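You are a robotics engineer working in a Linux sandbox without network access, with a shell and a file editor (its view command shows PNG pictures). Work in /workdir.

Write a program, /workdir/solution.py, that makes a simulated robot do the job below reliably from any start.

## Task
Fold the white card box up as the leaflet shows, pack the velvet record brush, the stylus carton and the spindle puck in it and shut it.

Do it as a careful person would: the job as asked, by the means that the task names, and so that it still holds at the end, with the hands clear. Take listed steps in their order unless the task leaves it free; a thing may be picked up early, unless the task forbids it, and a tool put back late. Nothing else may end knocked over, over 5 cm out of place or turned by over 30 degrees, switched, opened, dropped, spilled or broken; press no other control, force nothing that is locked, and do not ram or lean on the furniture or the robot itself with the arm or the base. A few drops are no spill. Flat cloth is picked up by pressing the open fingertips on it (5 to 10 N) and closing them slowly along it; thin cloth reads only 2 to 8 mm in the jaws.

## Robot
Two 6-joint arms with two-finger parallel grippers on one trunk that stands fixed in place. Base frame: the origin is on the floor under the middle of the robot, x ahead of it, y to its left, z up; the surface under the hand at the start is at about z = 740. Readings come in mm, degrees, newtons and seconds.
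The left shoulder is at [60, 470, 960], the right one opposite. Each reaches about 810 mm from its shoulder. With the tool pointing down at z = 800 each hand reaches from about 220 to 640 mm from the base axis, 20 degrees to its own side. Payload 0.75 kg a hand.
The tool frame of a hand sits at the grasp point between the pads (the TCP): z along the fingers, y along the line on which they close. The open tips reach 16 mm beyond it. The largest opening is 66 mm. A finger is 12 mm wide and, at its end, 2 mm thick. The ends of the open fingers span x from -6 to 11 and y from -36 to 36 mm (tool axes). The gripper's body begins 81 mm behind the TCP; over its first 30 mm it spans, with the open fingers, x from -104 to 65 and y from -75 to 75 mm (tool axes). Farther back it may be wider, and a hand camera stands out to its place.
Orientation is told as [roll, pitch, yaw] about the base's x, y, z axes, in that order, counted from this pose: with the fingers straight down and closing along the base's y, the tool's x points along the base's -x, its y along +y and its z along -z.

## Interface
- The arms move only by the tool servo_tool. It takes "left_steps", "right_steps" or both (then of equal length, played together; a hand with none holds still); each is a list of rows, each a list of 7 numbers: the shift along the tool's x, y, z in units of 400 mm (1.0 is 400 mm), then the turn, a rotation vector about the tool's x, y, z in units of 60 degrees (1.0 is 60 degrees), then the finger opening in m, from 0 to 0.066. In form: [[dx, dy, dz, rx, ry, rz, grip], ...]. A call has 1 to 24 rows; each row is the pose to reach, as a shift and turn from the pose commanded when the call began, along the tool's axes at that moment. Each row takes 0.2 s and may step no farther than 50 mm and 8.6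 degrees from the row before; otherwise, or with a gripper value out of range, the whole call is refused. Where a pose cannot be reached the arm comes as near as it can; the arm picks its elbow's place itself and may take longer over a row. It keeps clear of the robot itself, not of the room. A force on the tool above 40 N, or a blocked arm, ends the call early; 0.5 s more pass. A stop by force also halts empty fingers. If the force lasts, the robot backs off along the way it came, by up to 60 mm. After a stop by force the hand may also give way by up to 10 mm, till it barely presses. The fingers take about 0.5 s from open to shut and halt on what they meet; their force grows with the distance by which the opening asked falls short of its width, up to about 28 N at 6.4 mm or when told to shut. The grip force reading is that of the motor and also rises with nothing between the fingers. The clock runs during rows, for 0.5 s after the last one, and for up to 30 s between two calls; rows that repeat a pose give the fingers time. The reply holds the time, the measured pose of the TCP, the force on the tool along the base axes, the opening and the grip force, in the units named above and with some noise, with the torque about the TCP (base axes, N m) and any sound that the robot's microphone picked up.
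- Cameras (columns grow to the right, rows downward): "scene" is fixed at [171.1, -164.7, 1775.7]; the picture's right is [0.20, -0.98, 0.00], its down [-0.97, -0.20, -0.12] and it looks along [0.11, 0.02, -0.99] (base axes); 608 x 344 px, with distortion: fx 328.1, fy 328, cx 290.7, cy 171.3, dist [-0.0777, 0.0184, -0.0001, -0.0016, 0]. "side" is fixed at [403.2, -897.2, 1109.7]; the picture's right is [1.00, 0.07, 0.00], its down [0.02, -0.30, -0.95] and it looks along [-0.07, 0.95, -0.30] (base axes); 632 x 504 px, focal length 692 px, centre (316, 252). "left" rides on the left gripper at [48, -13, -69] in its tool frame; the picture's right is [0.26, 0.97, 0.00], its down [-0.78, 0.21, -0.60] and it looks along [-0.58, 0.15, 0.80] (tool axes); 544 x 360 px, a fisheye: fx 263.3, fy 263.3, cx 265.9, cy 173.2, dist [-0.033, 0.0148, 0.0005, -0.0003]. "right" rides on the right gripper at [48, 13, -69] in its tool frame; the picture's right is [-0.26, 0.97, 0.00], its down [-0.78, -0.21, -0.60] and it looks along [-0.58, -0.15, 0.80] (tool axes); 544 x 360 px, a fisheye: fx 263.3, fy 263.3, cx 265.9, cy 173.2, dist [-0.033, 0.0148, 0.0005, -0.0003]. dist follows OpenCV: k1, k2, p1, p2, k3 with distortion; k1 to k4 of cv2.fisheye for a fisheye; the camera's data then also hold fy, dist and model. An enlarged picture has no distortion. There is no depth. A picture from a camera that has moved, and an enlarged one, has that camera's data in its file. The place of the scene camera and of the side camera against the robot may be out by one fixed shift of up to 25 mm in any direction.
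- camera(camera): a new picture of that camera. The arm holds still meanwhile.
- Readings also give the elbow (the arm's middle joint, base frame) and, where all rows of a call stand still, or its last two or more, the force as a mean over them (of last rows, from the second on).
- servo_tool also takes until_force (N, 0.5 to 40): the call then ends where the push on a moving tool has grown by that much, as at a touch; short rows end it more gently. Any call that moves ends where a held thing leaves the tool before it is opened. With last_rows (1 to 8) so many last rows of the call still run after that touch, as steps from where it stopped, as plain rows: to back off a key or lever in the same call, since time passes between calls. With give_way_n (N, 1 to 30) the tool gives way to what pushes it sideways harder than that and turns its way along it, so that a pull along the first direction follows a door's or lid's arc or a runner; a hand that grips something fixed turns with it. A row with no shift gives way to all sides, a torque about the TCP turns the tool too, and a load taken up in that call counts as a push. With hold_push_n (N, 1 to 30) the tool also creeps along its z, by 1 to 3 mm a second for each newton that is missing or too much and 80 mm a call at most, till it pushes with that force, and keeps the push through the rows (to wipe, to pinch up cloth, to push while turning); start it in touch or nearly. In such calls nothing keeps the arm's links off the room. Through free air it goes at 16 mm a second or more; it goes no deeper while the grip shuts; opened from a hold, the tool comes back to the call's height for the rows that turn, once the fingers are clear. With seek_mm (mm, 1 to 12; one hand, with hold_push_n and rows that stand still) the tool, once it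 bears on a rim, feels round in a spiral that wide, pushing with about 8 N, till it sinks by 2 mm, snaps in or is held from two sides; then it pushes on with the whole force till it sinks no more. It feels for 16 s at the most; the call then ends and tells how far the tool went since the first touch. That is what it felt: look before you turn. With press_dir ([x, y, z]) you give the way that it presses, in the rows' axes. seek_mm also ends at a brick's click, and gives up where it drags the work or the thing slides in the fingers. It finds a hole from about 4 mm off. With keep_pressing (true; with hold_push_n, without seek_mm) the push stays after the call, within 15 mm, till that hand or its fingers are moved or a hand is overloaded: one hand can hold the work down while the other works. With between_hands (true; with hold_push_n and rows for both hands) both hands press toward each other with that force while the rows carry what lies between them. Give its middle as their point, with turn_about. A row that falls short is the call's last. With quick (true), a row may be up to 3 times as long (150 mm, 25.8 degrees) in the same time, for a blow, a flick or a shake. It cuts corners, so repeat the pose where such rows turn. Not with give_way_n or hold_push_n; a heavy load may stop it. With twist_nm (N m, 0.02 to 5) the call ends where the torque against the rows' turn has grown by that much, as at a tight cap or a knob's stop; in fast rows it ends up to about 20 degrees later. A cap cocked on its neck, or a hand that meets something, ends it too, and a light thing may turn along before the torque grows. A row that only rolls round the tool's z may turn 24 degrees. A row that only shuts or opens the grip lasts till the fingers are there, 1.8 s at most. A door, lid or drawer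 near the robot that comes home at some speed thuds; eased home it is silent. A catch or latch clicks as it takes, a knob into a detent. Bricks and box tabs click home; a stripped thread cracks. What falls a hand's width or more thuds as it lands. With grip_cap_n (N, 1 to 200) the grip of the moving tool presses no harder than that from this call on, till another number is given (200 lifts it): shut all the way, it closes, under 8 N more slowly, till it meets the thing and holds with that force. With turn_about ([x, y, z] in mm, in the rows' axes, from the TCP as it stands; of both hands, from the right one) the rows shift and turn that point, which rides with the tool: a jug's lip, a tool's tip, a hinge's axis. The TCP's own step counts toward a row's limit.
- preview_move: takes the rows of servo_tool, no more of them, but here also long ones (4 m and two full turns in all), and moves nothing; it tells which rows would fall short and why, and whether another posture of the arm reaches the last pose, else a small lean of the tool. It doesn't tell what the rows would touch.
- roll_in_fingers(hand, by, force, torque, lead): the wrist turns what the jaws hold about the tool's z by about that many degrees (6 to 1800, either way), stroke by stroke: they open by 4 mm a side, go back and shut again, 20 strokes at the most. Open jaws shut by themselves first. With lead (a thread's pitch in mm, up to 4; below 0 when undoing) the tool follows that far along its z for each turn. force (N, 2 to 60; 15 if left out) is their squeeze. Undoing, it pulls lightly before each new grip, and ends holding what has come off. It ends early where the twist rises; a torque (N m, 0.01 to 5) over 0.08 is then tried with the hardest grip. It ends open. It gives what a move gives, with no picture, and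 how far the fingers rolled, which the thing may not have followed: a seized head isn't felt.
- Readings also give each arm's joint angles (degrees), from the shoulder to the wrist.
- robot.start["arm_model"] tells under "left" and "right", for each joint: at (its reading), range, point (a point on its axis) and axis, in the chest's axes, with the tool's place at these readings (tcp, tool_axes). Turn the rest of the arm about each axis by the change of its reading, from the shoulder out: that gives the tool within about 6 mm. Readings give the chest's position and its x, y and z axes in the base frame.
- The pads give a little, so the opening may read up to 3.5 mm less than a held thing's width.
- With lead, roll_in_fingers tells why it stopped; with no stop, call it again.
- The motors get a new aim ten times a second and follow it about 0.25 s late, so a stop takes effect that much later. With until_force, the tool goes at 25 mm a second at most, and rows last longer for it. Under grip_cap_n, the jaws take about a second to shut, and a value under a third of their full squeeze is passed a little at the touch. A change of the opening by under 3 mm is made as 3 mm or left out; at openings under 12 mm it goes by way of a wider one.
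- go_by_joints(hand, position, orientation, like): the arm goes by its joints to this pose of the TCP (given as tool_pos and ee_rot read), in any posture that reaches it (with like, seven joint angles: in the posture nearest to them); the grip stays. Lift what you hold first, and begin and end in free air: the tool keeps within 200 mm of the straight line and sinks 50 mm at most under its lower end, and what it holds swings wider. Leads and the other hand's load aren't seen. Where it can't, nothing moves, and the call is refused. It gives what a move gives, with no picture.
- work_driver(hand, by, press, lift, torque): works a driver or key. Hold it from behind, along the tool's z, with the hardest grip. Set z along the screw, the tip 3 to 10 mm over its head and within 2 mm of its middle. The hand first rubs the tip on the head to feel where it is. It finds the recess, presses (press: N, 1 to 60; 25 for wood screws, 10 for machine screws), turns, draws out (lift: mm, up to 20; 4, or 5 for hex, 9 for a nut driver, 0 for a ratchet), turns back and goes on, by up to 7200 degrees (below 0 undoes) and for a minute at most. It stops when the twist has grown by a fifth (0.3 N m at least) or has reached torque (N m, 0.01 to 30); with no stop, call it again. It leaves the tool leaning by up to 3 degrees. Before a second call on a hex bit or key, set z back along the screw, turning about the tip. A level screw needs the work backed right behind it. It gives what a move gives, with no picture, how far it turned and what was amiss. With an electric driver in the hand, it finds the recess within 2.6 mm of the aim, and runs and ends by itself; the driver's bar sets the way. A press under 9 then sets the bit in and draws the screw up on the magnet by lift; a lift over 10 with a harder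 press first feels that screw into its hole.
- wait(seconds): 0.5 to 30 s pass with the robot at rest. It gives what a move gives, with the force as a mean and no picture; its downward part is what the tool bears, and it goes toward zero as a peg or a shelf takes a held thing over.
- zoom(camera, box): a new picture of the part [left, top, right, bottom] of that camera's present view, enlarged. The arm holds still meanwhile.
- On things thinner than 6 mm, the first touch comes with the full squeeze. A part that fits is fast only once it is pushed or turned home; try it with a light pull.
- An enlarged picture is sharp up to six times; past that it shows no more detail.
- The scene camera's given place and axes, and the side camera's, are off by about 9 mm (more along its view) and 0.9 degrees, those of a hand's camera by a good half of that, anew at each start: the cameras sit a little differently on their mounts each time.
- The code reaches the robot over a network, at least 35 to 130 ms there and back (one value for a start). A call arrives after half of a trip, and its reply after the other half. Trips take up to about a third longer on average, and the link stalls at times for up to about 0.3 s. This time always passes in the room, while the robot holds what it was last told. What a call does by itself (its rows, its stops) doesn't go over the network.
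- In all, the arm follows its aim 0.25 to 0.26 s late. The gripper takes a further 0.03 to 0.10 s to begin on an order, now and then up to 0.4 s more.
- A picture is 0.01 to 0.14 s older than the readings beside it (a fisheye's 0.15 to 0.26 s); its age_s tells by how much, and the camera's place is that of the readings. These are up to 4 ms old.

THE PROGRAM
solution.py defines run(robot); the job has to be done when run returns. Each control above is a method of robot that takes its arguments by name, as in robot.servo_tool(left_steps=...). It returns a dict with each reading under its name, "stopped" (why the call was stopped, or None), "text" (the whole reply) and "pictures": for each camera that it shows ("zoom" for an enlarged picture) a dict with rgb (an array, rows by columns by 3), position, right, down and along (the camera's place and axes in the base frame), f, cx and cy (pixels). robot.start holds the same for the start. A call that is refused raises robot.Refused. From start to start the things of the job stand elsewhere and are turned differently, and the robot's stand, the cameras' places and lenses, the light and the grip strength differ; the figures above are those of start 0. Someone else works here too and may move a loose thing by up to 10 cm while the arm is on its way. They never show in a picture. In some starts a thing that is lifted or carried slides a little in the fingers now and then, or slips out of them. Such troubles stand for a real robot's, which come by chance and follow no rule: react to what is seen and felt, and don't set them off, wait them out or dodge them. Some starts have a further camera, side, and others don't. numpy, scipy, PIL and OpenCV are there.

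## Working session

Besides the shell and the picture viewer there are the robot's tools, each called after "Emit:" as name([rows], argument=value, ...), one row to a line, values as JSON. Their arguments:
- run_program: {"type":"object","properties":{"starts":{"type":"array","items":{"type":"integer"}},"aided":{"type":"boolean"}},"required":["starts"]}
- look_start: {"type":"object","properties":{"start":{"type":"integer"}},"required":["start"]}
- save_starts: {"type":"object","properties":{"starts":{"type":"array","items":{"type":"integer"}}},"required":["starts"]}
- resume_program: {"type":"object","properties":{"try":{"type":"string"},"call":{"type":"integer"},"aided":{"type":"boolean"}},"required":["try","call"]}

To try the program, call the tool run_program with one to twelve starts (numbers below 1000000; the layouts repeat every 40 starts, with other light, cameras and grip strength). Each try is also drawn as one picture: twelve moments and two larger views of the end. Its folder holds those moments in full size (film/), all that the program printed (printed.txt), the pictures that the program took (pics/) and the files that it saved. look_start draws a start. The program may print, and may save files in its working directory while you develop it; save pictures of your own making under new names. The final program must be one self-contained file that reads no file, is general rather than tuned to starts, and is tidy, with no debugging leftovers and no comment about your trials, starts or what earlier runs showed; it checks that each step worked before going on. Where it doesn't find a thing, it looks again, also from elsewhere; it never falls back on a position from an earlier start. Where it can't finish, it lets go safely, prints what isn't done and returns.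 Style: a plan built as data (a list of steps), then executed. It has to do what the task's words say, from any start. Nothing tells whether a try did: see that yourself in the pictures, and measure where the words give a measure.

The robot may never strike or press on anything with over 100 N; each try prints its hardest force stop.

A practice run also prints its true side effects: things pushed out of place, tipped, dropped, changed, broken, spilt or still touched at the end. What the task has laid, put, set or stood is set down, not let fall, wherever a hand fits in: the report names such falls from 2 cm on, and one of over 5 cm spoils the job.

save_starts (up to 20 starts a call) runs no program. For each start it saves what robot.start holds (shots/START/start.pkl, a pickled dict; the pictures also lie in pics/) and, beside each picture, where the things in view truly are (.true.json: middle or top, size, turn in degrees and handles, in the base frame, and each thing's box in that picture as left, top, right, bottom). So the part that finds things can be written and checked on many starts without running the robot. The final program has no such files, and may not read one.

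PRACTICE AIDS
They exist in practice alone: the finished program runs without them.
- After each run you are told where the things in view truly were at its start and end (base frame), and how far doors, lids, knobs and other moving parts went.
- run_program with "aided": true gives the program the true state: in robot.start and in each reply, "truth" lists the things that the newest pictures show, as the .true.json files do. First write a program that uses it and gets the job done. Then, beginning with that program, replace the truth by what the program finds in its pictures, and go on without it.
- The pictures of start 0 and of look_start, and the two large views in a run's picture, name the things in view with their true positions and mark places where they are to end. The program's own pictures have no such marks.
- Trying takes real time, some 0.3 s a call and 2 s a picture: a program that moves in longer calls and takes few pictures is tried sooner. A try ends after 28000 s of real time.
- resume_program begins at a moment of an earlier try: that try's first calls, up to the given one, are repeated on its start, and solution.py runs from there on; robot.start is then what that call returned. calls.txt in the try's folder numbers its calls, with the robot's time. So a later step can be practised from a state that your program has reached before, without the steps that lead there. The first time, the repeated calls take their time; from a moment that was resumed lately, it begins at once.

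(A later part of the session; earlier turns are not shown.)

```bash
cd /workdir; cat dev/dbg.py dev/sk.py
```

```text
# ======== DEV ========
import builtins, pickle, json, time
np.set_printoptions(precision=1,suppress=True,linewidth=200)
def print(*a,**k):
    if __name__!='__main__':
        with open('log.txt','a') as f: builtins.print(*a,**k,file=f)
    else: builtins.print(*a,**k)
SHORT={'right side':'RS','left side':'LS','right front ear':'RFE','left front ear':'LFE','right back ear':'RBE','left back ear':'LBE','front wall':'FW','wall top':'WT','inner wall':'IW','back wall':'BW','lid':'LID','right lid wing':'RW','left lid wing':'LW','lid flap':'FL'}
TRUTH={}
def tru(r,only=None,quiet=False):
    o={}
    for t in r.get('truth',[]):
        n=t['name'].replace('white card box ','')
        if n in SHORT: o[SHORT[n]]=t['now']
        elif n=='white card box': o['box']=tuple(int(v) for v in (*t['centre'],t['yaw'],t['tilt']))
        elif 'centre' in t: TRUTH[n]=t
    new={k:v for k,v in o.items() if (k=='box' and v!=TRUTH.get(k)) or (k!='box' and abs(v-TRUTH.get(k,0))>.35) or k in (only or ())}
    TRUTH.update(new if not quiet else o)
    if not quiet: print(' |',' '.join(f'{k}={v}' for k,v in new.items()))
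    return TRUTH
OFF8={'left':[-1.11,-0.3,0.04,2.84,0.3,-2.88],'right':[0.68,-0.72,1.15,-0.36,-2.83,0.07]}
KNOWN=set(); STRICT=True
_take=Arms.take
def take(s,r):
    _take(s,r)
    if r.get('stopped'):
        print('STOPPED',r['stopped'])
        if 'limit' in r['stopped'] and STRICT: raise SystemExit
    if not KNOWN: KNOWN.update(s.robot.start.keys())
    for k in r:
        if k not in KNOWN and 'so far' not in k and 'mean' not in k and 'joints allow' not in k and 'stop' not in k: print('!!',k,str(r[k])[:300])
Arms.take=take
def show(A,h,tag,F=None,only=None):
    a=A[h]; n=a.now(a.aim); F=F or Frame(np.zeros(3),np.eye(3))
    print(f"{tag} {h[0]}",F.local(n.point),'err',F.axes.T@(n.point-a.aim.point),'F',(F.axes.T@a.force).round().astype(int),'op',a.opening,a.squeeze,end=''); tru(A.reply,only)
def distort(pic,P):
    x=P[:,0]/P[:,2]; y=P[:,1]/P[:,2]; m=pic.get('model')
    if m=='fisheye':
        r=np.hypot(P[:,0],P[:,1])+1e-9; t=np.arctan2(r,P[:,2]); k=pic['dist']
        td=t*(1+k[0]*t**2+k[1]*t**4+k[2]*t**6+k[3]*t**8); x=P[:,0]/r*td; y=P[:,1]/r*td
    elif m:
        k1,k2,p1,p2,k3=pic['dist']; r2=x*x+y*y; f=1+k1*r2+k2*r2**2+k3*r2**3
        x,y=x*f+2*p1*x*y+p2*(r2+2*x*x),y*f+p1*(r2+2*y*y)+2*p2*x*y
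    return np.c_[pic['f']*x+pic['cx'],pic.get('fy',pic['f'])*y+pic['cy']]
PICS={}
def peek(A,c,pt,size):
    if c not in PICS: PICS[c]=A.robot.camera(camera=c)['pictures'][c]
    pic=PICS[c]; R=np.array([pic['right'],pic['down'],pic['along']],float).T; P=(np.array([pt],float)-pic['position'])@R
    uv=distort(pic,P)[0]; H,W=pic['rgb'].shape[:2]; w=size*pic['f']/P[0,2]/2; h=w*H/W
    u=np.clip(uv[0],w,W-w); v=np.clip(uv[1],h,H-h)
    r=A.robot.zoom(camera=c,box=[int(b) for b in (u-w,v-h,u+w,v+h)]); tru(r,quiet=True); return r
def begin(robot,off=OFF8):
    A=Arms(robot); tru(robot.start,quiet=True)
    for h in HANDS:
        A[h].offsets=np.array(off[h],float); A.anchor(h)
    return A
LONG={'RW':'right wing','LW':'left wing','FL':'flap',**{v:k for k,v in SHORT.items() if v not in('RW','LW','FL')}}
ABBR={v:k for k,v in LONG.items()}
RAW={}
def truebox(A,box=None):
    """box model from the truth"""
    r=A.robot.camera(camera='scene'); tru(r,quiet=True); b=TRUTH['box']
    box=box or Box(None); box.frame=on_table(b[0],b[1],b[3])
    for k,n in LONG.items(): box.angle[n]=TRUTH.get(k,0.)
    P=[];Q=[]
    for t in r['truth']:
        n=t['name'].replace('white card box ','')
        if n in SHORT and 'pivot' in t and SHORT[n] not in('RW','LW'):
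            P.append(box.frame.local(box.crease(LONG[SHORT[n]]).origin)[:2]); Q.append(t['pivot'][:2])
    P=np.array(P+[[0,0]]);Q=np.array(Q+[b[:2]],float); p=P-P.mean(0); q=Q-Q.mean(0)
    yaw=np.degrees(np.arctan2((p[:,0]*q[:,1]-p[:,1]*q[:,0]).sum(),(p*q).sum())); c=Q.mean(0)-Rz(yaw)[:2,:2]@P.mean(0)
    box.frame=on_table(*c,yaw); return box
class Counted:
    def __init__(s,robot,n=0): s.r=robot; s.n=n; s.start=robot.start; s.Refused=robot.Refused
    def __getattr__(s,k):
        if k in('r','n'): raise AttributeError(k)
        f=getattr(s.r,k)
        def g(**kw):
            out=f(**kw); s.n+=1; return out
        return g
def checkpoint(A,name,**extra):
    robot=A.robot; reply=A.reply; A.robot=None; A.reply=None
    st=dict(n=robot.n,arms={h:dict(vars(A[h]),aim=vars(A[h].aim),slack=vars(A[h].slack)) for h in HANDS},truth=dict(TRUTH),extra=extra)
    A.robot=robot; A.reply=reply
    pickle.dump(st,open(f'cp_{name}.pkl','wb')); print(f'== checkpoint {name} call {robot.n} t={reply["time_s"]}')
def start(robot):
    if STATE is None: return begin(Counted(robot)),{}
    import base64
    st=pickle.loads(base64.b64decode(STATE)); A=Arms(Counted(robot,st['n'])); TRUTH.update(st['truth'])
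    for h in HANDS:
        vars(A[h]).update(st['arms'][h]); A[h].aim=Aim(**A[h].aim); sl=Slack(); vars(sl).update(A[h].slack); A[h].slack=sl
    return A,st['extra']
def holdat(A,h,p,az,tilt,f=20):
    R=Rz(az)@Ry(-tilt)@DOWN; a=Aim(p,R,0,0,float(np.clip(-R[2,0]*30,-1,1)))
    A.swing_to(h,a.moved(Z*110)); A.move(h,a.moved(Z*10)); A.settle(h); A.move(h,a,a.moved(0,push=(0,0,-f)),step=3); show(A,h,'hold'); A[h].adopt()
def unhold(A,h,up=110):
    a=A[h].aim; A.move(h,a.moved(0,push=(0,0,0)),a.moved(Z*up,push=(0,0,0)))
def across(H,u,z,roll,span,lean=0,flip=1,finger=-1,v=0,**k):
    """hand straddling crease H; finger -1 inner, +1 outer; z from the crease axis"""
    R=H.axes@Ry(-roll)@Rx(lean)@Rz(-90*flip)@DOWN
    corner=float(np.clip(-R[2,0]*30,-1,1))
    return Aim(H(u,v,z),R,span,finger*flip,corner,**k)
def edge_in_hand(L,th,d,roll):
    e=np.array([L*cosd(th)+d,L*sind(th)-1.5])
    return e@[cosd(roll),sind(roll)],e@[-sind(roll),cosd(roll)]
def stuck(L,th0,d,roll0,roll):
    h=edge_in_hand(L,th0,d,roll0)[1]
    th=roll+np.degrees(np.arcsin(np.clip((h+d*sind(roll)+1.5*cosd(roll))/L,-1,1)))
    return th,edge_in_hand(L,th,d,roll)[0]+1.5*sind(th-roll)-0.07*max(h,0)
def span_for(L,th,d,roll):
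    if th-roll<90:
        w,h=edge_in_hand(L,th,d,roll); return w+1.5*sind(th-roll)-0.07*max(h,0)
    return (1.5+d*sind(th)+1.5*cosd(th))/sind(th-roll)
def stroke(A,h,H,name,th0,roll,goal=None,dmax=40,press=20,v=0,L=None,**k):
    a=A[h]; L=L or PANELS[name].length; P0=(0,0,-press); P=H.axes@[-2,0,-press]; r0=-2.7 if th0<8 else 0
    d=min(66-L*cosd(th0)-1.5*sind(th0)-(4.5 if th0<8 else 3.5),dmax)
    G=lambda *x,**kk: across(H,*x,v=v,**k,**kk); N=[ABBR[name]]
    A.move(h,G(-d,12,r0,66),G(-d,6,r0,66),step=20); A.settle(h)
    A.move(h,G(-d,1.5,r0,66),G(-d,1.5,r0,66,push=P0),step=3); show(A,h,'press',H); a.adopt()
    u,v,z=H.local(a.aim.point); d=-u; w=stuck(L,th0,d,r0,r0)[1]
    cap,short=(10,8) if th0<8 else (7,5)
    A.move(h,G(u,z,r0,w,grip=w-short,push=P),grip_cap_n=cap,rest=3); show(A,h,'closed',H,N)
    rolls=np.arange(r0,roll+.01,(roll-r0)/np.ceil((roll-r0)/3))[1:]
    path=[]
    for r in rolls:
        th,w=stuck(L,th0,d,r0,r); path.append(G(u,z+1.2*sind(r),r,w,grip=w-short,push=P-Z*cap*sind(r)*.7))
    z+=1.2*sind(roll); ok=A.move(h,*path,grip_cap_n=cap,rest=3); show(A,h,f'rolled {th:.0f} w {w:.0f}',H,N)
    if goal and ok:
        w1=span_for(L,goal,d,roll)
        A.move(h,*[G(u,z,roll,x,grip=x-4,push=P) for x in np.linspace(w,w1,int((w-w1)/4)+2)[1:]],grip_cap_n=16,rest=3); show(A,h,f'shut w {w1:.0f}',H,N)
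        A.stay(h,10); show(A,h,f'dwell',H,N); w=w1
    if ok: A.move(h,*[G(u,z,roll,x,push=P0) for x in np.linspace(w,66,int((66-w)/6)+2)[1:]],G(u,z,roll,66),G(u,z+4,roll-6,66),G(u+2,z+8,0,66),grip_cap_n=200)
    else: A.move(h,a.aim.moved(Z*5,span=66,grip=66),G(u+2,z+8,0,66),grip_cap_n=200)
    show(A,h,'let go',H,N); a.bias[:]=0
def fold(A,h,box,name,goal,**k):
    truebox(A,box); H=box.crease(name); L=PANELS[name].length
    A.swing_to(h,across(H,-8,95,0,66,**k))
    for n in range(5):
        th0=max(TRUTH.get(ABBR[name],0),0)
        last=th0>=30
        stroke(A,h,H,name,th0,28 if th0<8 else 45,goal if last else None,**k)
        truebox(A,box); H=box.crease(name); print('  box',box.frame.origin[:2],round(turn_of(box.frame.axes)[2],1))
        if last: break
    A.move(h,across(H,-33,15,0,66,**k),across(H,-33,95,0,66,**k)); show(A,h,'rest',H,[ABBR[name]])
def drag(A,h,p,q):
    holdat(A,h,p,-45,0,14); a=A[h].aim; A.move(h,a.moved(q-p,push=unit(q-p)*6-Z*14),step=5); show(A,h,'dragged'); unhold(A,h)
def shift_item(A,h,name,to):
    t=TRUTH[name]; c=np.array([*t['centre'][:2],TABLE+4]); yaw=wrap(t['yaw'],180) if 'puck' not in name else 0
    a=Aim(c,Rz(yaw)@DOWN,60); A.swing_to(h,a.moved(Z*90)); A.move(h,a.moved(Z*25)); A.settle(h); A.move(h,a,step=8)
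    A.move(h,a.moved(0,grip=0),grip_cap_n=7,rest=6); show(A,h,'grip'); b=replace(a,point=np.array([*to,TABLE+4]),grip=0)
    A.move(h,a.moved(Z*12,grip=0),b.moved(Z*12),b,step=15); A.move(h,b.moved(0,grip=60),b.moved(0,grip=60),b.moved(Z*90,grip=60),grip_cap_n=200)
def ear(A,h,box,sx,sy,goal=152,lean=20,z=14):
    name=('right' if sx>0 else 'left')+(' back' if sy>0 else ' front')+' ear'; N=[ABBR[name],'RS' if sx>0 else 'LS']; B=box.frame
    R=B.axes@Rx(-sy*lean)@Rz(90*sy)@DOWN
    G=lambda x,y,w,z=z: Aim(B(sx*x,sy*y,z),R,w,sx*sy,1)
    O=lambda x,y,w,z=z: Aim(B(sx*x,sy*y,z),R,w,-sx*sy,1)
    arc=lambda p,r=44: (89-r*sind(p)+1.5*cosd(p),78.2+r*cosd(p)+1.5*sind(p))
    A.swing_to(h,O(108,120,45,85)); A.move(h,O(108,120,45),step=15); A.settle(h,1.5); show(A,h,'beside',B,N)
    A.move(h,*[O(*arc(p),45) for p in(0,20,40)],step=8); show(A,h,'a',B,N)
    A.move(h,*[O(*arc(p),45) for p in(60,80,103)],step=8); show(A,h,'b',B,N)
    x,y=arc(103)
    A.move(h,O(x+5,y,10),G(x-5,86,10),G(x-3,88,40),G(x-1,88,66),step=8); show(A,h,'c',B,N)
    A.move(h,*[G(*arc(p),66) for p in(100,120)],step=8); show(A,h,'d',B,N)
    w=1.5+40*np.tan(np.radians(180-goal))+1.7
    A.move(h,G(53,48,48),G(57,42,36),G(88.5-w,38,w),step=4,rest=6,grip_cap_n=10); show(A,h,f'squeezed {w:.0f}',B,N)
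    A.move(h,G(53,48,52),G(47,65,66),G(47,98,66),G(47,105,66,85),step=10); show(A,h,'done',B,N)
def ear2(A,h,box,sx,sy,goal=152,lean=20,z=14,r=38):
    name=('right' if sx>0 else 'left')+(' back' if sy>0 else ' front')+' ear'; N=[ABBR[name],'RS' if sx>0 else 'LS']; B=box.frame
    R=B.axes@Rx(-sy*lean)@Rz(90*sy)@DOWN
    G=lambda x,y,w,z=z: Aim(B(sx*x,sy*y,z),R,w,sx*sy,1)
    arc=lambda p: (89-r*sind(p)+1.5*cosd(p),78.2+r*cosd(p)+1.5*sind(p))
    A.swing_to(h,G(60,135,66,85)); A.move(h,G(60,130,66),step=15); A.settle(h,1.5); show(A,h,'beside',B,N)
    for p in (60,80,100,120,135):
        A.move(h,G(*arc(p),66),step=8); show(A,h,f'p{p}',B,N)
    x,y=arc(goal); x0,y0=arc(135)
    A.move(h,G(x0,y0,50),G(x0,y0,36),step=4); show(A,h,'near',B,N)
    A.move(h,G(x,y,89.5-x),step=4,rest=6,grip_cap_n=10); show(A,h,f'squeezed {89.5-x:.0f}',B,N)
    A.move(h,G(x0,y0,45),G(*arc(120),66),step=10); show(A,h,'back',B,N)
    A.move(h,G(*arc(100),66),G(*arc(75),66),step=10); show(A,h,'back2',B,N)
    A.move(h,G(52,105,66,85),step=20); show(A,h,'done',B,N)
def holdR(A,h,p,R,f=16):
    a=Aim(p,R,0,0,float(np.clip(-R[2,0]*30,-1,1)))
    A.swing_to(h,a.moved(Z*110)); A.move(h,a.moved(Z*10)); A.settle(h); A.move(h,a,a.moved(0,push=(0,0,-f)),step=3); show(A,h,'hold'); A[h].adopt()
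def chainpt(B,fw,s,r,off=-1.5,share=.45):
    b=Box(B); b.angle.update({'front wall':fw,'wall top':s*share,'inner wall':s*(1-share)})
    return b.panel('inner wall')(r,0,off)
def raise_front(A,h,box,s0):
    B=box.frame; N=['FW','WT','IW','RS','LS','RFE','LFE']
    def P(fw,s,lean,span=0,m=10,share=.3):
        R=B.axes@Rx(lean)@DOWN; face=90+25-lean
        if fw+s<face: p=chainpt(B,fw,s,52,share=share)+B.axes@np.array([0,cosd(face),-sind(face)])*m
        else: p=chainpt(B,fw,s,52-m,share=share)
        return Aim(p-B.axes@Y*1.3+B.axes@X*0,R,span,1,0)
    a=P(0,s0,40); a.point[2]=max(a.point[2],TABLE+3)
    A.swing_to(h,a.moved(-B.axes@Y*25+Z*70)); A.move(h,a.moved(-B.axes@Y*12+Z*3)); A.settle(h); show(A,h,'before',B,N)
    A.move(h,a,step=4); show(A,h,'touch',B,N)
    for fw,s,lean in ((3,s0+12,40),(15,s0+17,35),(30,s0+20,28),(50,40,18),(70,48,8),(90,58,0)):
        A.move(h,P(fw,s,lean),step=8); show(A,h,f'{fw},{s:.0f}',B,N)
    checkpoint(A,'up')
def roll_over(A,h,box):
    B=box.frame; N=['FW','WT','IW','RS','LS','RFE','LFE']; R=B.axes@DOWN
    def Q(s,gap,r=40,**k):
        p=chainpt(B,90,s,r,share=.5); y=B.local(p)[1]
        return Aim(p,R,min(y+83.1+gap,66),1,0,**k)
    a=Q(62,15); A.move(h,*[replace(a,span=w) for w in np.linspace(0,a.span,10)[1:]]); show(A,h,'open',B,N)
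    for s,gap in ((75,12),(90,10),(105,8),(120,5),(135,2),(150,0),(165,0),(175,0)):
        A.move(h,Q(s,gap),step=5,rest=2); show(A,h,f'{s}',B,N)
    A.move(h,Q(180,0,grip=0),rest=5); show(A,h,'squeeze',B,N)
    A.move(h,Q(180,0).moved(B.axes@Y*12,span=34),rest=3); show(A,h,'open',B,N)
    A.move(h,A[h].aim.moved(Z*90)); show(A,h,'up',B,N)
def finish(A,h,H,name,th0,goal=158,roll=45,d=44,press=20,hard=20,times=3,cap=20,v=0,**k):
    a=A[h]; L=PANELS[name].length; P0=(0,0,-press); P=H.axes@[-2,0,-press]
    d=min(66-L*cosd(th0)-1.5*sind(th0)-4,d)
    G=lambda *x,**kk: across(H,*x,v=v,**k,**kk); N=[ABBR[name]]
    A.move(h,G(-d,70,0,66),G(-d,6,0,66),step=15); A.settle(h)
    A.move(h,G(-d,1.5,0,66),G(-d,1.5,0,66,push=P0),step=3); show(A,h,'press',H,N); a.adopt()
    u,v,z=H.local(a.aim.point); d=-u; z+=1.2*sind(roll)
    A.move(h,G(u,z,roll,66,push=P),swing=4); show(A,h,'rolled',H,N)
    w0=span_for(L,136,d,roll); w1=span_for(L,goal,d,roll)
    A.move(h,*[G(u,z,roll,x,push=P) for x in np.linspace(66,w0,8)[1:]],rest=2); show(A,h,f'shut w {w0:.0f}',H,N)
    for k_ in range(times):
        if goal>136: A.move(h,G(u,z,roll,w1,push=H.axes@[-4,0,-hard]),rest=2,grip_cap_n=cap); show(A,h,f'shut w {w1:.0f}',H,N)
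        A.take(A.robot.wait(seconds=10)); show(A,h,f'dwell',H,N)
    A.move(h,*[G(u,z,roll,x,push=P0) for x in np.linspace(w1,66,int((66-w1)/6)+2)[1:]],G(u,z,roll,66),G(u,z+4,roll-6,66),G(u+2,z+8,0,66),G(u+6,z+80,0,66))
    show(A,h,'let go',H,N); a.bias[:]=0
def raise_front(A,h,box,s0):
    B=box.frame; N=['FW','WT','IW','RS','LS','RFE','LFE']
    def P(fw,s,lean,span=0,m=10,share=.3):
        R=B.axes@Rx(lean)@DOWN; face=90+25-lean
        if fw+s<face: p=chainpt(B,fw,s,52,share=share)+B.axes@np.array([0,cosd(face),-sind(face)])*m
        else: p=chainpt(B,fw,s,52-m,share=share)
        return Aim(p-B.axes@Y*1.3,R,span,1,0)
    a=P(0,s0,40); a.point[2]=max(a.point[2],TABLE+3)
    A.swing_to(h,a.moved(-B.axes@Y*25+Z*70)); A.move(h,a.moved(-B.axes@Y*12+Z*3)); A.settle(h); show(A,h,'before',B,N)
    A.move(h,a,*[P(fw,s,lean) for fw,s,lean in ((3,s0+12,40),(15,s0+17,35),(30,s0+20,28),(50,40,18),(70,45,8),(84,48,0))],step=6)
    show(A,h,'raised',B,N); checkpoint(A,'up')
def roll_over(A,h,box):
    B=box.frame; N=['FW','WT','IW','RS','LS','RFE','LFE']; R=B.axes@DOWN
    G=lambda y,z,w,**k: Aim(B(0,y,z),R,w,1,0,**k)
    y,z=B.local(A[h].aim.point)[1:]
    A.move(h,*[G(y,z,w) for w in np.linspace(0,50,10)[1:]]); show(A,h,'open',B,N)
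    for y,z in ((-50,82),(-46,74),(-44,66),(-44,60)):
< truncated lines 244-272 >
...),(-46,54,41),(-48,44,38),(-52,35,33),(-57,27,27),(-63,21,21),(-69,18,15),(-73,17,11)):
        A.move(h,G(y,z,w),step=4,rest=2); show(A,h,f'{y},{z}',B,N)
    A.move(h,G(-73.5,17,9.6,grip=0),rest=5,grip_cap_n=200); show(A,h,'squeeze',B,N)
    A.move(h,G(-62,17,34),rest=3); show(A,h,'open',B,N)
    A.move(h,A[h].aim.moved(Z*90)); show(A,h,'up',B,N)
def roll_over(A,h,box,fw=89):
    B=box.frame; N=['FW','WT','IW','RS','LS','RFE','LFE']; R=B.axes@DOWN
    G=lambda y,z,w,**k: Aim(B(0,y,z),R,w,1,0,**k)
    y,z=B.local(A[h].aim.point)[1:]
    A.move(h,*[G(y,z,w) for w in np.linspace(0,56,10)[1:]]); show(A,h,'open',B,N)
    for y,z,w,s in ((-52,84,56,50),(-46,74,56,65),(-42,64,56,80),(-41,54,56,95),(-42,44,52,110),(-46,35,42,125),(-52,27,33,140),(-59,21,25,152),(-67,18,17,165),(-72,17,12,175)):
        A.move(h,G(y,z,w,push=B.axes@[0,cosd(s)*4*(s<120),-4*sind(s)]),step=4,rest=2); show(A,h,f'{y},{z}',B,N)
    A.move(h,G(-73.5,17,9.6,grip=0),rest=5,grip_cap_n=200); show(A,h,'squeeze',B,N)
    A.move(h,G(-62,17,34),rest=3); show(A,h,'open',B,N)
    A.move(h,A[h].aim.moved(Z*90)); show(A,h,'up',B,N)
def roll_over(A,h,box,fw=89):
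    B=box.frame; N=['FW','WT','IW']; R=B.axes@DOWN
    G=lambda y,z,w,lean=0,f=1,**k: Aim(B(0,y,z),B.axes@Rx(lean)@DOWN,w,f,0,**k)
    y,z=B.local(A[h].aim.point)[1:]
    A.move(h,*[G(y,z,w) for w in np.linspace(0,56,10)[1:]]); show(A,h,'open',B,N)
    A.move(h,*[G(y,z,w,push=B.axes@[0,cosd(s)*3*(s<120),-3*sind(s)]) for y,z,w,s in ((-52,84,56,50),(-46,74,56,65),(-42,64,56,80),(-41,54,56,95),(-42,44,52,110),(-46,33,42,125),(-51,24,34,140))],step=4); show(A,h,'down',B,N)
    A.move(h,G(-56,17,28,-2),G(-62,14,21,-6),step=4); show(A,h,'down',B,N); checkpoint(A,'down')
    A.move(h,G(-83.3,15,17,-6,-1,grip=0),rest=3,grip_cap_n=200); show(A,h,'squeeze',B,N)
    for k in range(3):
        for lean in (6,-6):
            A.move(h,G(-83.3,15,A[h].opening,lean,-1,grip=0),swing=3,rest=2); show(A,h,f'rock {lean}',B,N)
    A.move(h,G(-90,15,30,0,-1),rest=3); show(A,h,'open',B,N)
    A.move(h,A[h].aim.moved(Z*90)); show(A,h,'up',B,N)
def lidpt(B,b,l,r,off=-1.5,x=0):
    bx=Box(B); bx.angle.update({'back wall':b,'lid':l}); return bx.panel('lid')(r,-x,off)
def sweep1(A,box,lean=48):
    h='left'; B=box.frame; N=['BW','LID','FL']; R=B.axes@Rx(-lean)@DOWN; face=115-lean
    def P(b,l,m):
        if b+l<face: p=lidpt(B,b,l,154)-B.axes@np.array([0,cosd(face),sind(face)])*m+B.axes@Y*1.5
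        else: p=lidpt(B,b,l,154-m)
        return Aim(p,R,0,-1,0)
    a=Aim(B(0,304,5),R,0,-1,0)
    A.swing_to(h,a.moved(B.axes@Y*20+Z*70)); A.move(h,a.moved(B.axes@Y*10)); A.settle(h); show(A,h,'before',B,N)
    A.move(h,a,Aim(B(0,293,5),R,0,-1,0),step=4); show(A,h,'touch',B,N)
    for b,l,m in ((5,4,8),(10,8,15),(18,13,25),(28,18,30),(40,27,35),(55,35,50),(70,42,60),(85,48,70),(92,55,70)):
        A.move(h,P(b,l,m),step=8); show(A,h,f'{b},{l}',B,N)
    A.stay(h,10); show(A,h,'dwell',B,N)
    A.move(h,*[P(b,l,m) for b,l,m in ((80,46,70),(60,35,70),(45,26,70),(40,20,70))],step=15); show(A,h,'back',B,N)
    A.move(h,A[h].aim.moved(B.axes@Y*50+Z*50)); show(A,h,'free',B,N)
def sweep1(A,box,lean=48):
    h='left'; B=box.frame; N=['BW','LID','FL']; R=B.axes@Rx(-lean)@DOWN; face=115-lean
    def P(b,l,m):
        if b+l<face: p=lidpt(B,b,l,154)-B.axes@np.array([0,cosd(face),sind(face)])*m+B.axes@Y*1.5
        else: p=lidpt(B,b,l,154-m)
        return Aim(p,R,0,-1,0)
    a=Aim(B(0,304,4),R,0,-1,0)
    A.swing_to(h,a.moved(B.axes@Y*20+Z*70)); A.move(h,a.moved(B.axes@Y*10)); A.settle(h); show(A,h,'before',B,N)
    A.move(h,a,Aim(B(0,292,4),R,0,-1,0),step=4); show(A,h,'touch',B,N)
    A.move(h,*[P(0,l,0) for l in (5,10,20,30,42)],P(6,48,0),step=8); show(A,h,'pass1',B,N)
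    A.move(h,P(0,42,0),P(0,30,0),P(0,20,0),P(0,20,0).moved(B.axes@Y*14),step=10); show(A,h,'off',B,N)
    l0=TRUTH['LID']; b0=TRUTH['BW']
    a=P(b0,l0,25); a.point[2]=max(a.point[2],TABLE+5); A.move(h,a.moved(B.axes@Y*14),a,step=8); show(A,h,'under',B,N)
    for b,l,m in ((8,22,25),(18,25,25),(30,28,24),(45,32,23),(60,37,22),(72,40,21)):
        A.move(h,P(b,l,m),step=8); show(A,h,f'{b},{l}',B,N)
    A.stay(h,10); show(A,h,'dwell',B,N)
    A.move(h,*[P(b,l,m) for b,l,m in ((60,33,20),(45,24,20),(33,14,20))],step=15); show(A,h,'back',B,N)
    A.move(h,A[h].aim.moved(B.axes@Y*50)); show(A,h,'free',B,N)

def flappt(B,al,f,r,b=90):
    bx=Box(B); bx.angle.update({'back wall':b,'lid':180-b-al,'flap':f}); return bx.panel('flap')(r,0,-1.5)
def lower_lid(A,box,lean=42):
    h='left'; B=box.frame; N=['BW','LID','FL','RW','LW']; R=B.axes@Rx(-lean)@DOWN; face=115-lean
    def P(b,l,r,span=66):
        if b+l<face: p=lidpt(B,b,l,154)-B.axes@np.array([0,cosd(face),sind(face)])*(154-r)+B.axes@Y*1.5
        else: p=lidpt(B,b,l,r)+B.axes@Y*1.2
        return Aim(p,R,span,-1,0)
    hook(A,B)
    b0,l0=TRUTH['BW'],TRUTH['LID']; a=P(b0,l0,130)
    A.swing_to(h,a.moved(B.axes@Y*50+Z*10)); A.move(h,a,step=10); show(A,h,'touch',B,N)
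    for b,l,r in ((55,25,130),(68,32,130),(68,32,90),(68,32,50),(80,33,50),(91,36,50)):
        A.move(h,P(b,l,r),step=8); show(A,h,f'{b},{l},{r}',B,N)
    A.move(h,P(91,48,50),step=5); show(A,h,'48',B,N)
    a=A['right'].aim; A.move('right',a.moved(0,push=(0,0,0)),a.moved(Z*8-B.axes@Y*10,push=(0,0,0)),a.moved(Z*20-B.axes@Y*55,push=(0,0,0)))
    for l in (56,62,67):
        A.move(h,P(91,l,50),step=4); show(A,h,f'{l}',B,N)
    A.move(h,P(91,67,50,62),step=4); show(A,h,'backed',B,N)
def tuck(A,box,lean=42):
    h='right'; B=box.frame; N=['BW','LID','FL']; R=B.axes@Rx(35)@DOWN; RL=B.axes@Rx(-lean)@DOWN
    F=lambda al,f,r=27: Aim(flappt(B,al,f,r)-B.axes@Y*1.2,R,0,1,0)
    def P(al):
        p=lidpt(B,90,90-al,50)+B.axes@Y*1.2; return Aim(p,RL,(83.1-B.local(p)[1])/cosd(lean),-1,0)
    a=F(23,55); A.move(h,a.moved(-B.axes@Y*25+Z*5)); A.settle(h); A.move(h,a,step=5); show(A,h,'touch',B,N)
    for al,f in ((24,70),(24,85),(23,100),(21,110),(17,109),(13,104)):
        A.move(h,F(al,f),step=4); show(A,h,f'{al},{f}',B,N)
    A.move('left',P(12),step=4); show(A,'left','follow',B,N); checkpoint(A,'in')
    A.move(h,A[h].aim.moved(-B.axes@Y*15+Z*2),step=4); show(A,h,'off',B,N)
    for al in (8,4,0,-3):
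        A.move('left',P(al),step=4); show(A,'left',f'{al}',B,N)
    A.move(h,A[h].aim.moved(-B.axes@Y*30+Z*40))
    A.move('left',A['left'].aim.moved(Z*4,span=66),step=2); show(A,'left','eased',B,N)
    A.move('left',A['left'].aim.moved(Z*60+B.axes@Y*40),step=5); show(A,'left','free',B,N)
    A.take(A.robot.wait(seconds=10)); show(A,'left','later',B,N)

def hook(A,B,f=12):
    h='right'; a=Aim(B(0,-76,56.3),B.axes@Rx(48)@DOWN,14,1,0)
    A.swing_to(h,a.moved(Z*70-B.axes@Y*20)); A.move(h,a.moved(Z*6-B.axes@Y*2)); A.settle(h); A.move(h,a,a.moved(0,push=(0,0,-f)),step=3); show(A,h,'hook',B); A[h].adopt()
def unhook(A,B):
    a=A['right'].aim; A.move('right',a.moved(0,push=(0,0,0)),a.moved(Z*8-B.axes@Y*10,push=(0,0,0)),a.moved(Z*20-B.axes@Y*55,push=(0,0,0)))
def ear3(A,h,box,sx,sy,goal=168,lean=20,z=11,r=38):
    name=('right' if sx>0 else 'left')+(' back' if sy>0 else ' front')+' ear'; N=[ABBR[name],'RS' if sx>0 else 'LS']; B=box.frame
    R=B.axes@Rx(-sy*lean)@Rz(90*sy)@DOWN
    G=lambda x,y,w,z=z: Aim(B(sx*x,sy*y,z),R,w,sx*sy,1)
    arc=lambda p,r=r: (87-r*sind(p)+1.5*cosd(p),78.2+r*cosd(p)+1.5*sind(p))
    A.swing_to(h,G(50,100,66,85)); A.move(h,G(50,98,66),step=12); A.settle(h,1.5)
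    A.move(h,*[G(*arc(p),66) for p in (90,110,125)],step=8); show(A,h,f'pass2',B,N)
    x,y=arc(goal); x0,y0=arc(125)
    A.move(h,*[G(x0,y0,w) for w in np.linspace(66,90-x0,5)[1:]]); show(A,h,'near',B,N)
    A.move(h,*[G(*arc(p),88.5-arc(p)[0]) for p in np.linspace(125,goal,6)[1:]],step=4,rest=10,grip_cap_n=14); show(A,h,f'squeezed {88.5-x:.0f}',B,N)
    A.move(h,*[G(*arc(p),90-arc(p)[0]) for p in (145,130,115,100)],G(*arc(85),66),G(*arc(70),66),step=10); show(A,h,'back',B,N)
    A.move(h,G(52,105,66,85),step=20); show(A,h,'done',B,N)
def sweep1(A,box,lean=48):
    h='left'; B=box.frame; N=['BW','LID']; R=B.axes@Rx(-lean)@DOWN; face=115-lean
    def P(b,l,r):
        if b+l<face: p=lidpt(B,b,l,154)-B.axes@np.array([0,cosd(face),sind(face)])*(154-r)+B.axes@Y*1.5
        else: p=lidpt(B,b,l,r)+B.axes@Y*1.2
        p[2]=max(p[2],TABLE+4); return Aim(p,R,0,-1,0)
    a=Aim(B(0,304,4),R,0,-1,0)
    A.swing_to(h,a.moved(B.axes@Y*20+Z*70)); A.move(h,a.moved(B.axes@Y*10)); A.settle(h)
    A.move(h,a,Aim(B(0,292,4),R,0,-1,0),step=4)
    A.move(h,*[P(0,l,154) for l in (5,10,20,30,42)],P(6,48,154),step=8); show(A,h,'pass1',B,N)
    A.move(h,P(0,42,154),P(0,30,154),P(0,20,154),P(0,20,154).moved(B.axes@Y*14),step=10); show(A,h,'off',B,N)
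    a=P(TRUTH['BW'],TRUTH['LID'],127); A.move(h,a.moved(B.axes@Y*14),a,step=8)
    A.move(h,*[P(*x) for x in ((6,24,129),(13,30,130),(22,36,131),(34,42,132),(40,46,132))],step=10); show(A,h,'pass2',B,N)
    for x in ((38,48,80),(38,48,25),(50,44,25),(62,42,25),(76,42,25),(91,44,25)):
        A.move(h,P(*x),step=8); show(A,h,f'{x}',B,N)
    A.stay(h,10); show(A,h,'dwell',B,N)
    A.move(h,*[P(*x) for x in ((75,35,25),(60,30,25),(47,25,25))],step=10); show(A,h,'back',B,N)
    A.move(h,A[h].aim.moved(B.axes@Y*60+Z*10)); show(A,h,'free',B,N)
def lower_lid(A,box,lean=42):
    h='left'; B=box.frame; N=['BW','LID','FL','RW','LW']; R=B.axes@Rx(-lean)@DOWN; face=115-lean
    P=lambda b,l,r,span=66: Aim(lidpt(B,b,l,r)+B.axes@Y*1.2,R,span,-1,0)
    hook(A,B)
    b0,l0=TRUTH['BW'],TRUTH['LID']; a=P(b0,l0,45)
    A.swing_to(h,a.moved(B.axes@Y*50+Z*10)); A.move(h,a,step=10); show(A,h,'touch',B,N)
    for b,l,r in ((60,32,45),(75,39,46),(91,46,48)):
        A.move(h,P(b,l,r),step=8); show(A,h,f'{b},{l},{r}',B,N)
    for l,r in ((52,49),(57,50)):
        A.move(h,P(91,l,r),step=4); show(A,h,f'{l}',B,N)
    unhook(A,B); show(A,h,f'unhooked',B,N)
    for l in (62,67):
        A.move(h,P(91,l,50),step=4); show(A,h,f'{l}',B,N)
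    A.move(h,P(91,67,50,62),step=4); show(A,h,'backed',B,N)
def tuck(A,box,lean=42,ra=42):
    h='right'; B=box.frame; N=['BW','LID','FL']; R=B.axes@Rx(35)@DOWN; RL=B.axes@Rx(-lean)@DOWN
    F=lambda al,f,r=27: Aim(flappt(B,al,f,r)-B.axes@Y*1.2,R,0,1,0)
    def P(al,gap=2.5,f=2):
        p=lidpt(B,90,90-al,ra)+B.axes@Y*1.2; return Aim(p,RL,min((83.1+gap-B.local(p)[1])/cosd(lean),66),-1,0,push=-Z*f)
    A.move('left',P(27,6),P(22,6),step=3); show(A,'left','22',B,N)
    A.move('left',P(22)); show(A,'left','backed',B,N)
    al=180-TRUTH['BW']-TRUTH['LID']
    a=F(al,55); A.move(h,a.moved(-B.axes@Y*25+Z*5)); A.settle(h); A.move(h,a,step=5); show(A,h,'touch',B,N)
    for al,f in ((al+1,70),(al+1,85),(al,100),(21,110),(17,109),(13,104)):
        A.move(h,F(al,f),step=4); show(A,h,f'{al:.0f},{f}',B,N)
    A.move('left',P(12,8),step=4); show(A,'left','follow',B,N); checkpoint(A,'in')
    A.move(h,A[h].aim.moved(-B.axes@Y*15+Z*2),step=4); show(A,h,'off',B,N)
    for al,f in ((8,3),(4,4),(0,6),(0,12)):
        A.move('left',P(al,8,f),step=4); show(A,'left',f'{al}',B,N)
    A.move(h,A[h].aim.moved(-B.axes@Y*30+Z*40))
    A.move('left',A['left'].aim.moved(Z*2,span=66,push=(0,0,0)),step=2); show(A,'left','eased',B,N)
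    A.move('left',A['left'].aim.moved(Z*60+B.axes@Y*40),step=5); show(A,'left','free',B,N)
    A.take(A.robot.wait(seconds=10)); show(A,'left','later',B,N)
def both(A,L,R,n=None,rest=2,step=4):
    pl=A['left'].line(L,step,3); pr=A['right'].line(R,step,3); n=max(len(pl),len(pr))
    st=lambda p:[p[min(int((i+1)*len(p)/n-1e-9),len(p)-1)] for i in range(n)]+p[-1:]*rest
    return A.play({'left':st(pl),'right':st(pr)})
def tuck(A,box,span=62,zb=42,rf=30):
    h='right'; B=box.frame; N=['BW','LID','FL']; R=B.axes@Rx(35)@DOWN
    F=lambda al,f,p=0: Aim(flappt(B,al,f,rf)-B.axes@Y*1.2,R,0,1,0,push=B.axes@np.array([0,sind(f-al),-cosd(f-al)])*p)
    def P(al,py=0,pz=3):
        lean=al+np.degrees(np.arcsin(((56.1-zb)*cosd(al)-2*sind(al))/span))
        return Aim(B(0,83.3,zb),B.axes@Rx(-lean)@DOWN,span,1,0,push=B.axes@[0,-py,-pz]).seen_as(Aim(0,0,span,-1,0))
    A.move('left',P(27,1),P(21,2),step=3,swing=2); show(A,'left','21',B,N)
    A.settle('left'); show(A,'left','settled',B,N)
    al=21
    a=F(al,55); A.move(h,a.moved(-B.axes@Y*25+Z*5)); A.settle(h); A.move(h,a,step=5); show(A,h,'touch',B,N)
    for al,f,p in ((22,70,3),(22,85,4),(22,100,5),(21,112,6),(17,110,6),(13.5,106,6)):
        both(A,[P(al,2+p,3+p*.6)],[F(al,f,p)]); show(A,h,f'{al:.0f},{f}',B,N); show(A,'left','   ',B)
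    checkpoint(A,'in')
    both(A,[P(12,2,5)],[F(13.5,106,0).moved(-B.axes@Y*14+Z*2)]); show(A,h,'off',B,N)
    A.move(h,A[h].aim.moved(-B.axes@Y*30+Z*30))
    for al,f in ((8,8),(4,10),(0,10),(-3,12)):
        A.move('left',P(al,3,f),step=4,swing=2); show(A,'left',f'{al}',B,N)
    A.move('left',A['left'].aim.moved(Z*2+B.axes@Y*2,push=(0,0,0)),step=2); show(A,'left','eased',B,N)
    A.move('left',A['left'].aim.moved(Z*60+B.axes@Y*30),step=5); show(A,'left','free',B,N)
    A.take(A.robot.wait(seconds=10)); show(A,'left','later',B,N)
def lower_lid(A,box,lean=42,r=48):
    h='left'; B=box.frame; N=['BW','LID']; R=B.axes@Rx(-lean)@DOWN
    P=lambda b,l,r=r,span=60: Aim(lidpt(B,b,l,r)+B.axes@Y*1.2,R,span,-1,0)
    hook(A,B)
    b0,l0=TRUTH['BW'],TRUTH['LID']; a=P(b0,l0)
    A.swing_to(h,a.moved(B.axes@Y*50+Z*10)); A.move(h,a,step=10); show(A,h,'touch',B,N)
    A.move(h,P(60,28),P(75,32),P(89,40),P(90,48),P(90,55),step=6); show(A,h,f'55',B,N)
    unhook(A,B); show(A,h,f'unhooked',B,N)
    A.move(h,P(90,63),step=4); show(A,h,f'63',B,N)
def tuck(A,box,zb=42,rf=30):
    h='right'; B=box.frame; N=['BW','LID','FL']; R=B.axes@Rx(35)@DOWN
    F=lambda al,f,p=0: Aim(flappt(B,al,f,rf)-B.axes@Y*1.2,R,0,1,0,push=B.axes@np.array([0,sind(f-al),-cosd(f-al)])*p)
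    tip=A['left'].now(A['left'].aim).point; r=box.panel('lid').local(tip)[0]+1; x=B.local(tip)[0]; print('r',r)
    y,z=B.local(lidpt(B,90,69,r))[1:]; span=np.hypot(83.3-y-1.2,z-zb)
    def P(al,py=0,pz=2,gap=0):
        p=lidpt(B,90,90-al,r,x=x)+B.axes@Y*1.2; lean=np.degrees(np.arccos((83.3+gap-B.local(p)[1])/span))
        return Aim(p,B.axes@Rx(-lean)@DOWN,span,-1,0,push=B.axes@[0,-py,-pz])
    A.move('left',P(21),step=3,swing=2); show(A,'left','21',B,N)
    truebox(A,box); B=box.frame; al=180-TRUTH['BW']-TRUTH['LID']
    a=F(al,55); A.move(h,a.moved(-B.axes@Y*25+Z*5)); A.settle(h); A.move(h,a,step=5); show(A,h,'touch',B,N)
    for al,f,p in ((22,70,2),(22,85,3),(22,100,3.5),(21,112,4),(17,110,4),(13.5,106,4)):
        both(A,[P(al,p,2+p*.6)],[F(al,f,p)]); show(A,h,f'{al:.0f},{f}',B,N); show(A,'left','   ',B)
    checkpoint(A,'in')
    both(A,[P(12,1,5)],[F(13.5,106,0).moved(-B.axes@Y*14+Z*2)]); show(A,h,'off',B,N)
    A.move(h,A[h].aim.moved(-B.axes@Y*30+Z*30))
    for al,f in ((8,6),(4,8),(0,10),(-3,12)):
        A.move('left',P(al,1,f,1.5),step=4,swing=2); show(A,'left',f'{al}',B,N)
    A.move('left',A['left'].aim.moved(Z*6+B.axes@Y*2,push=(0,0,0)),step=2); show(A,'left','eased',B,N)
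    A.move('left',A['left'].aim.moved(Z*60+B.axes@Y*30),step=5); show(A,'left','free',B,N)
    A.take(A.robot.wait(seconds=10)); show(A,'left','later',B,N)
```

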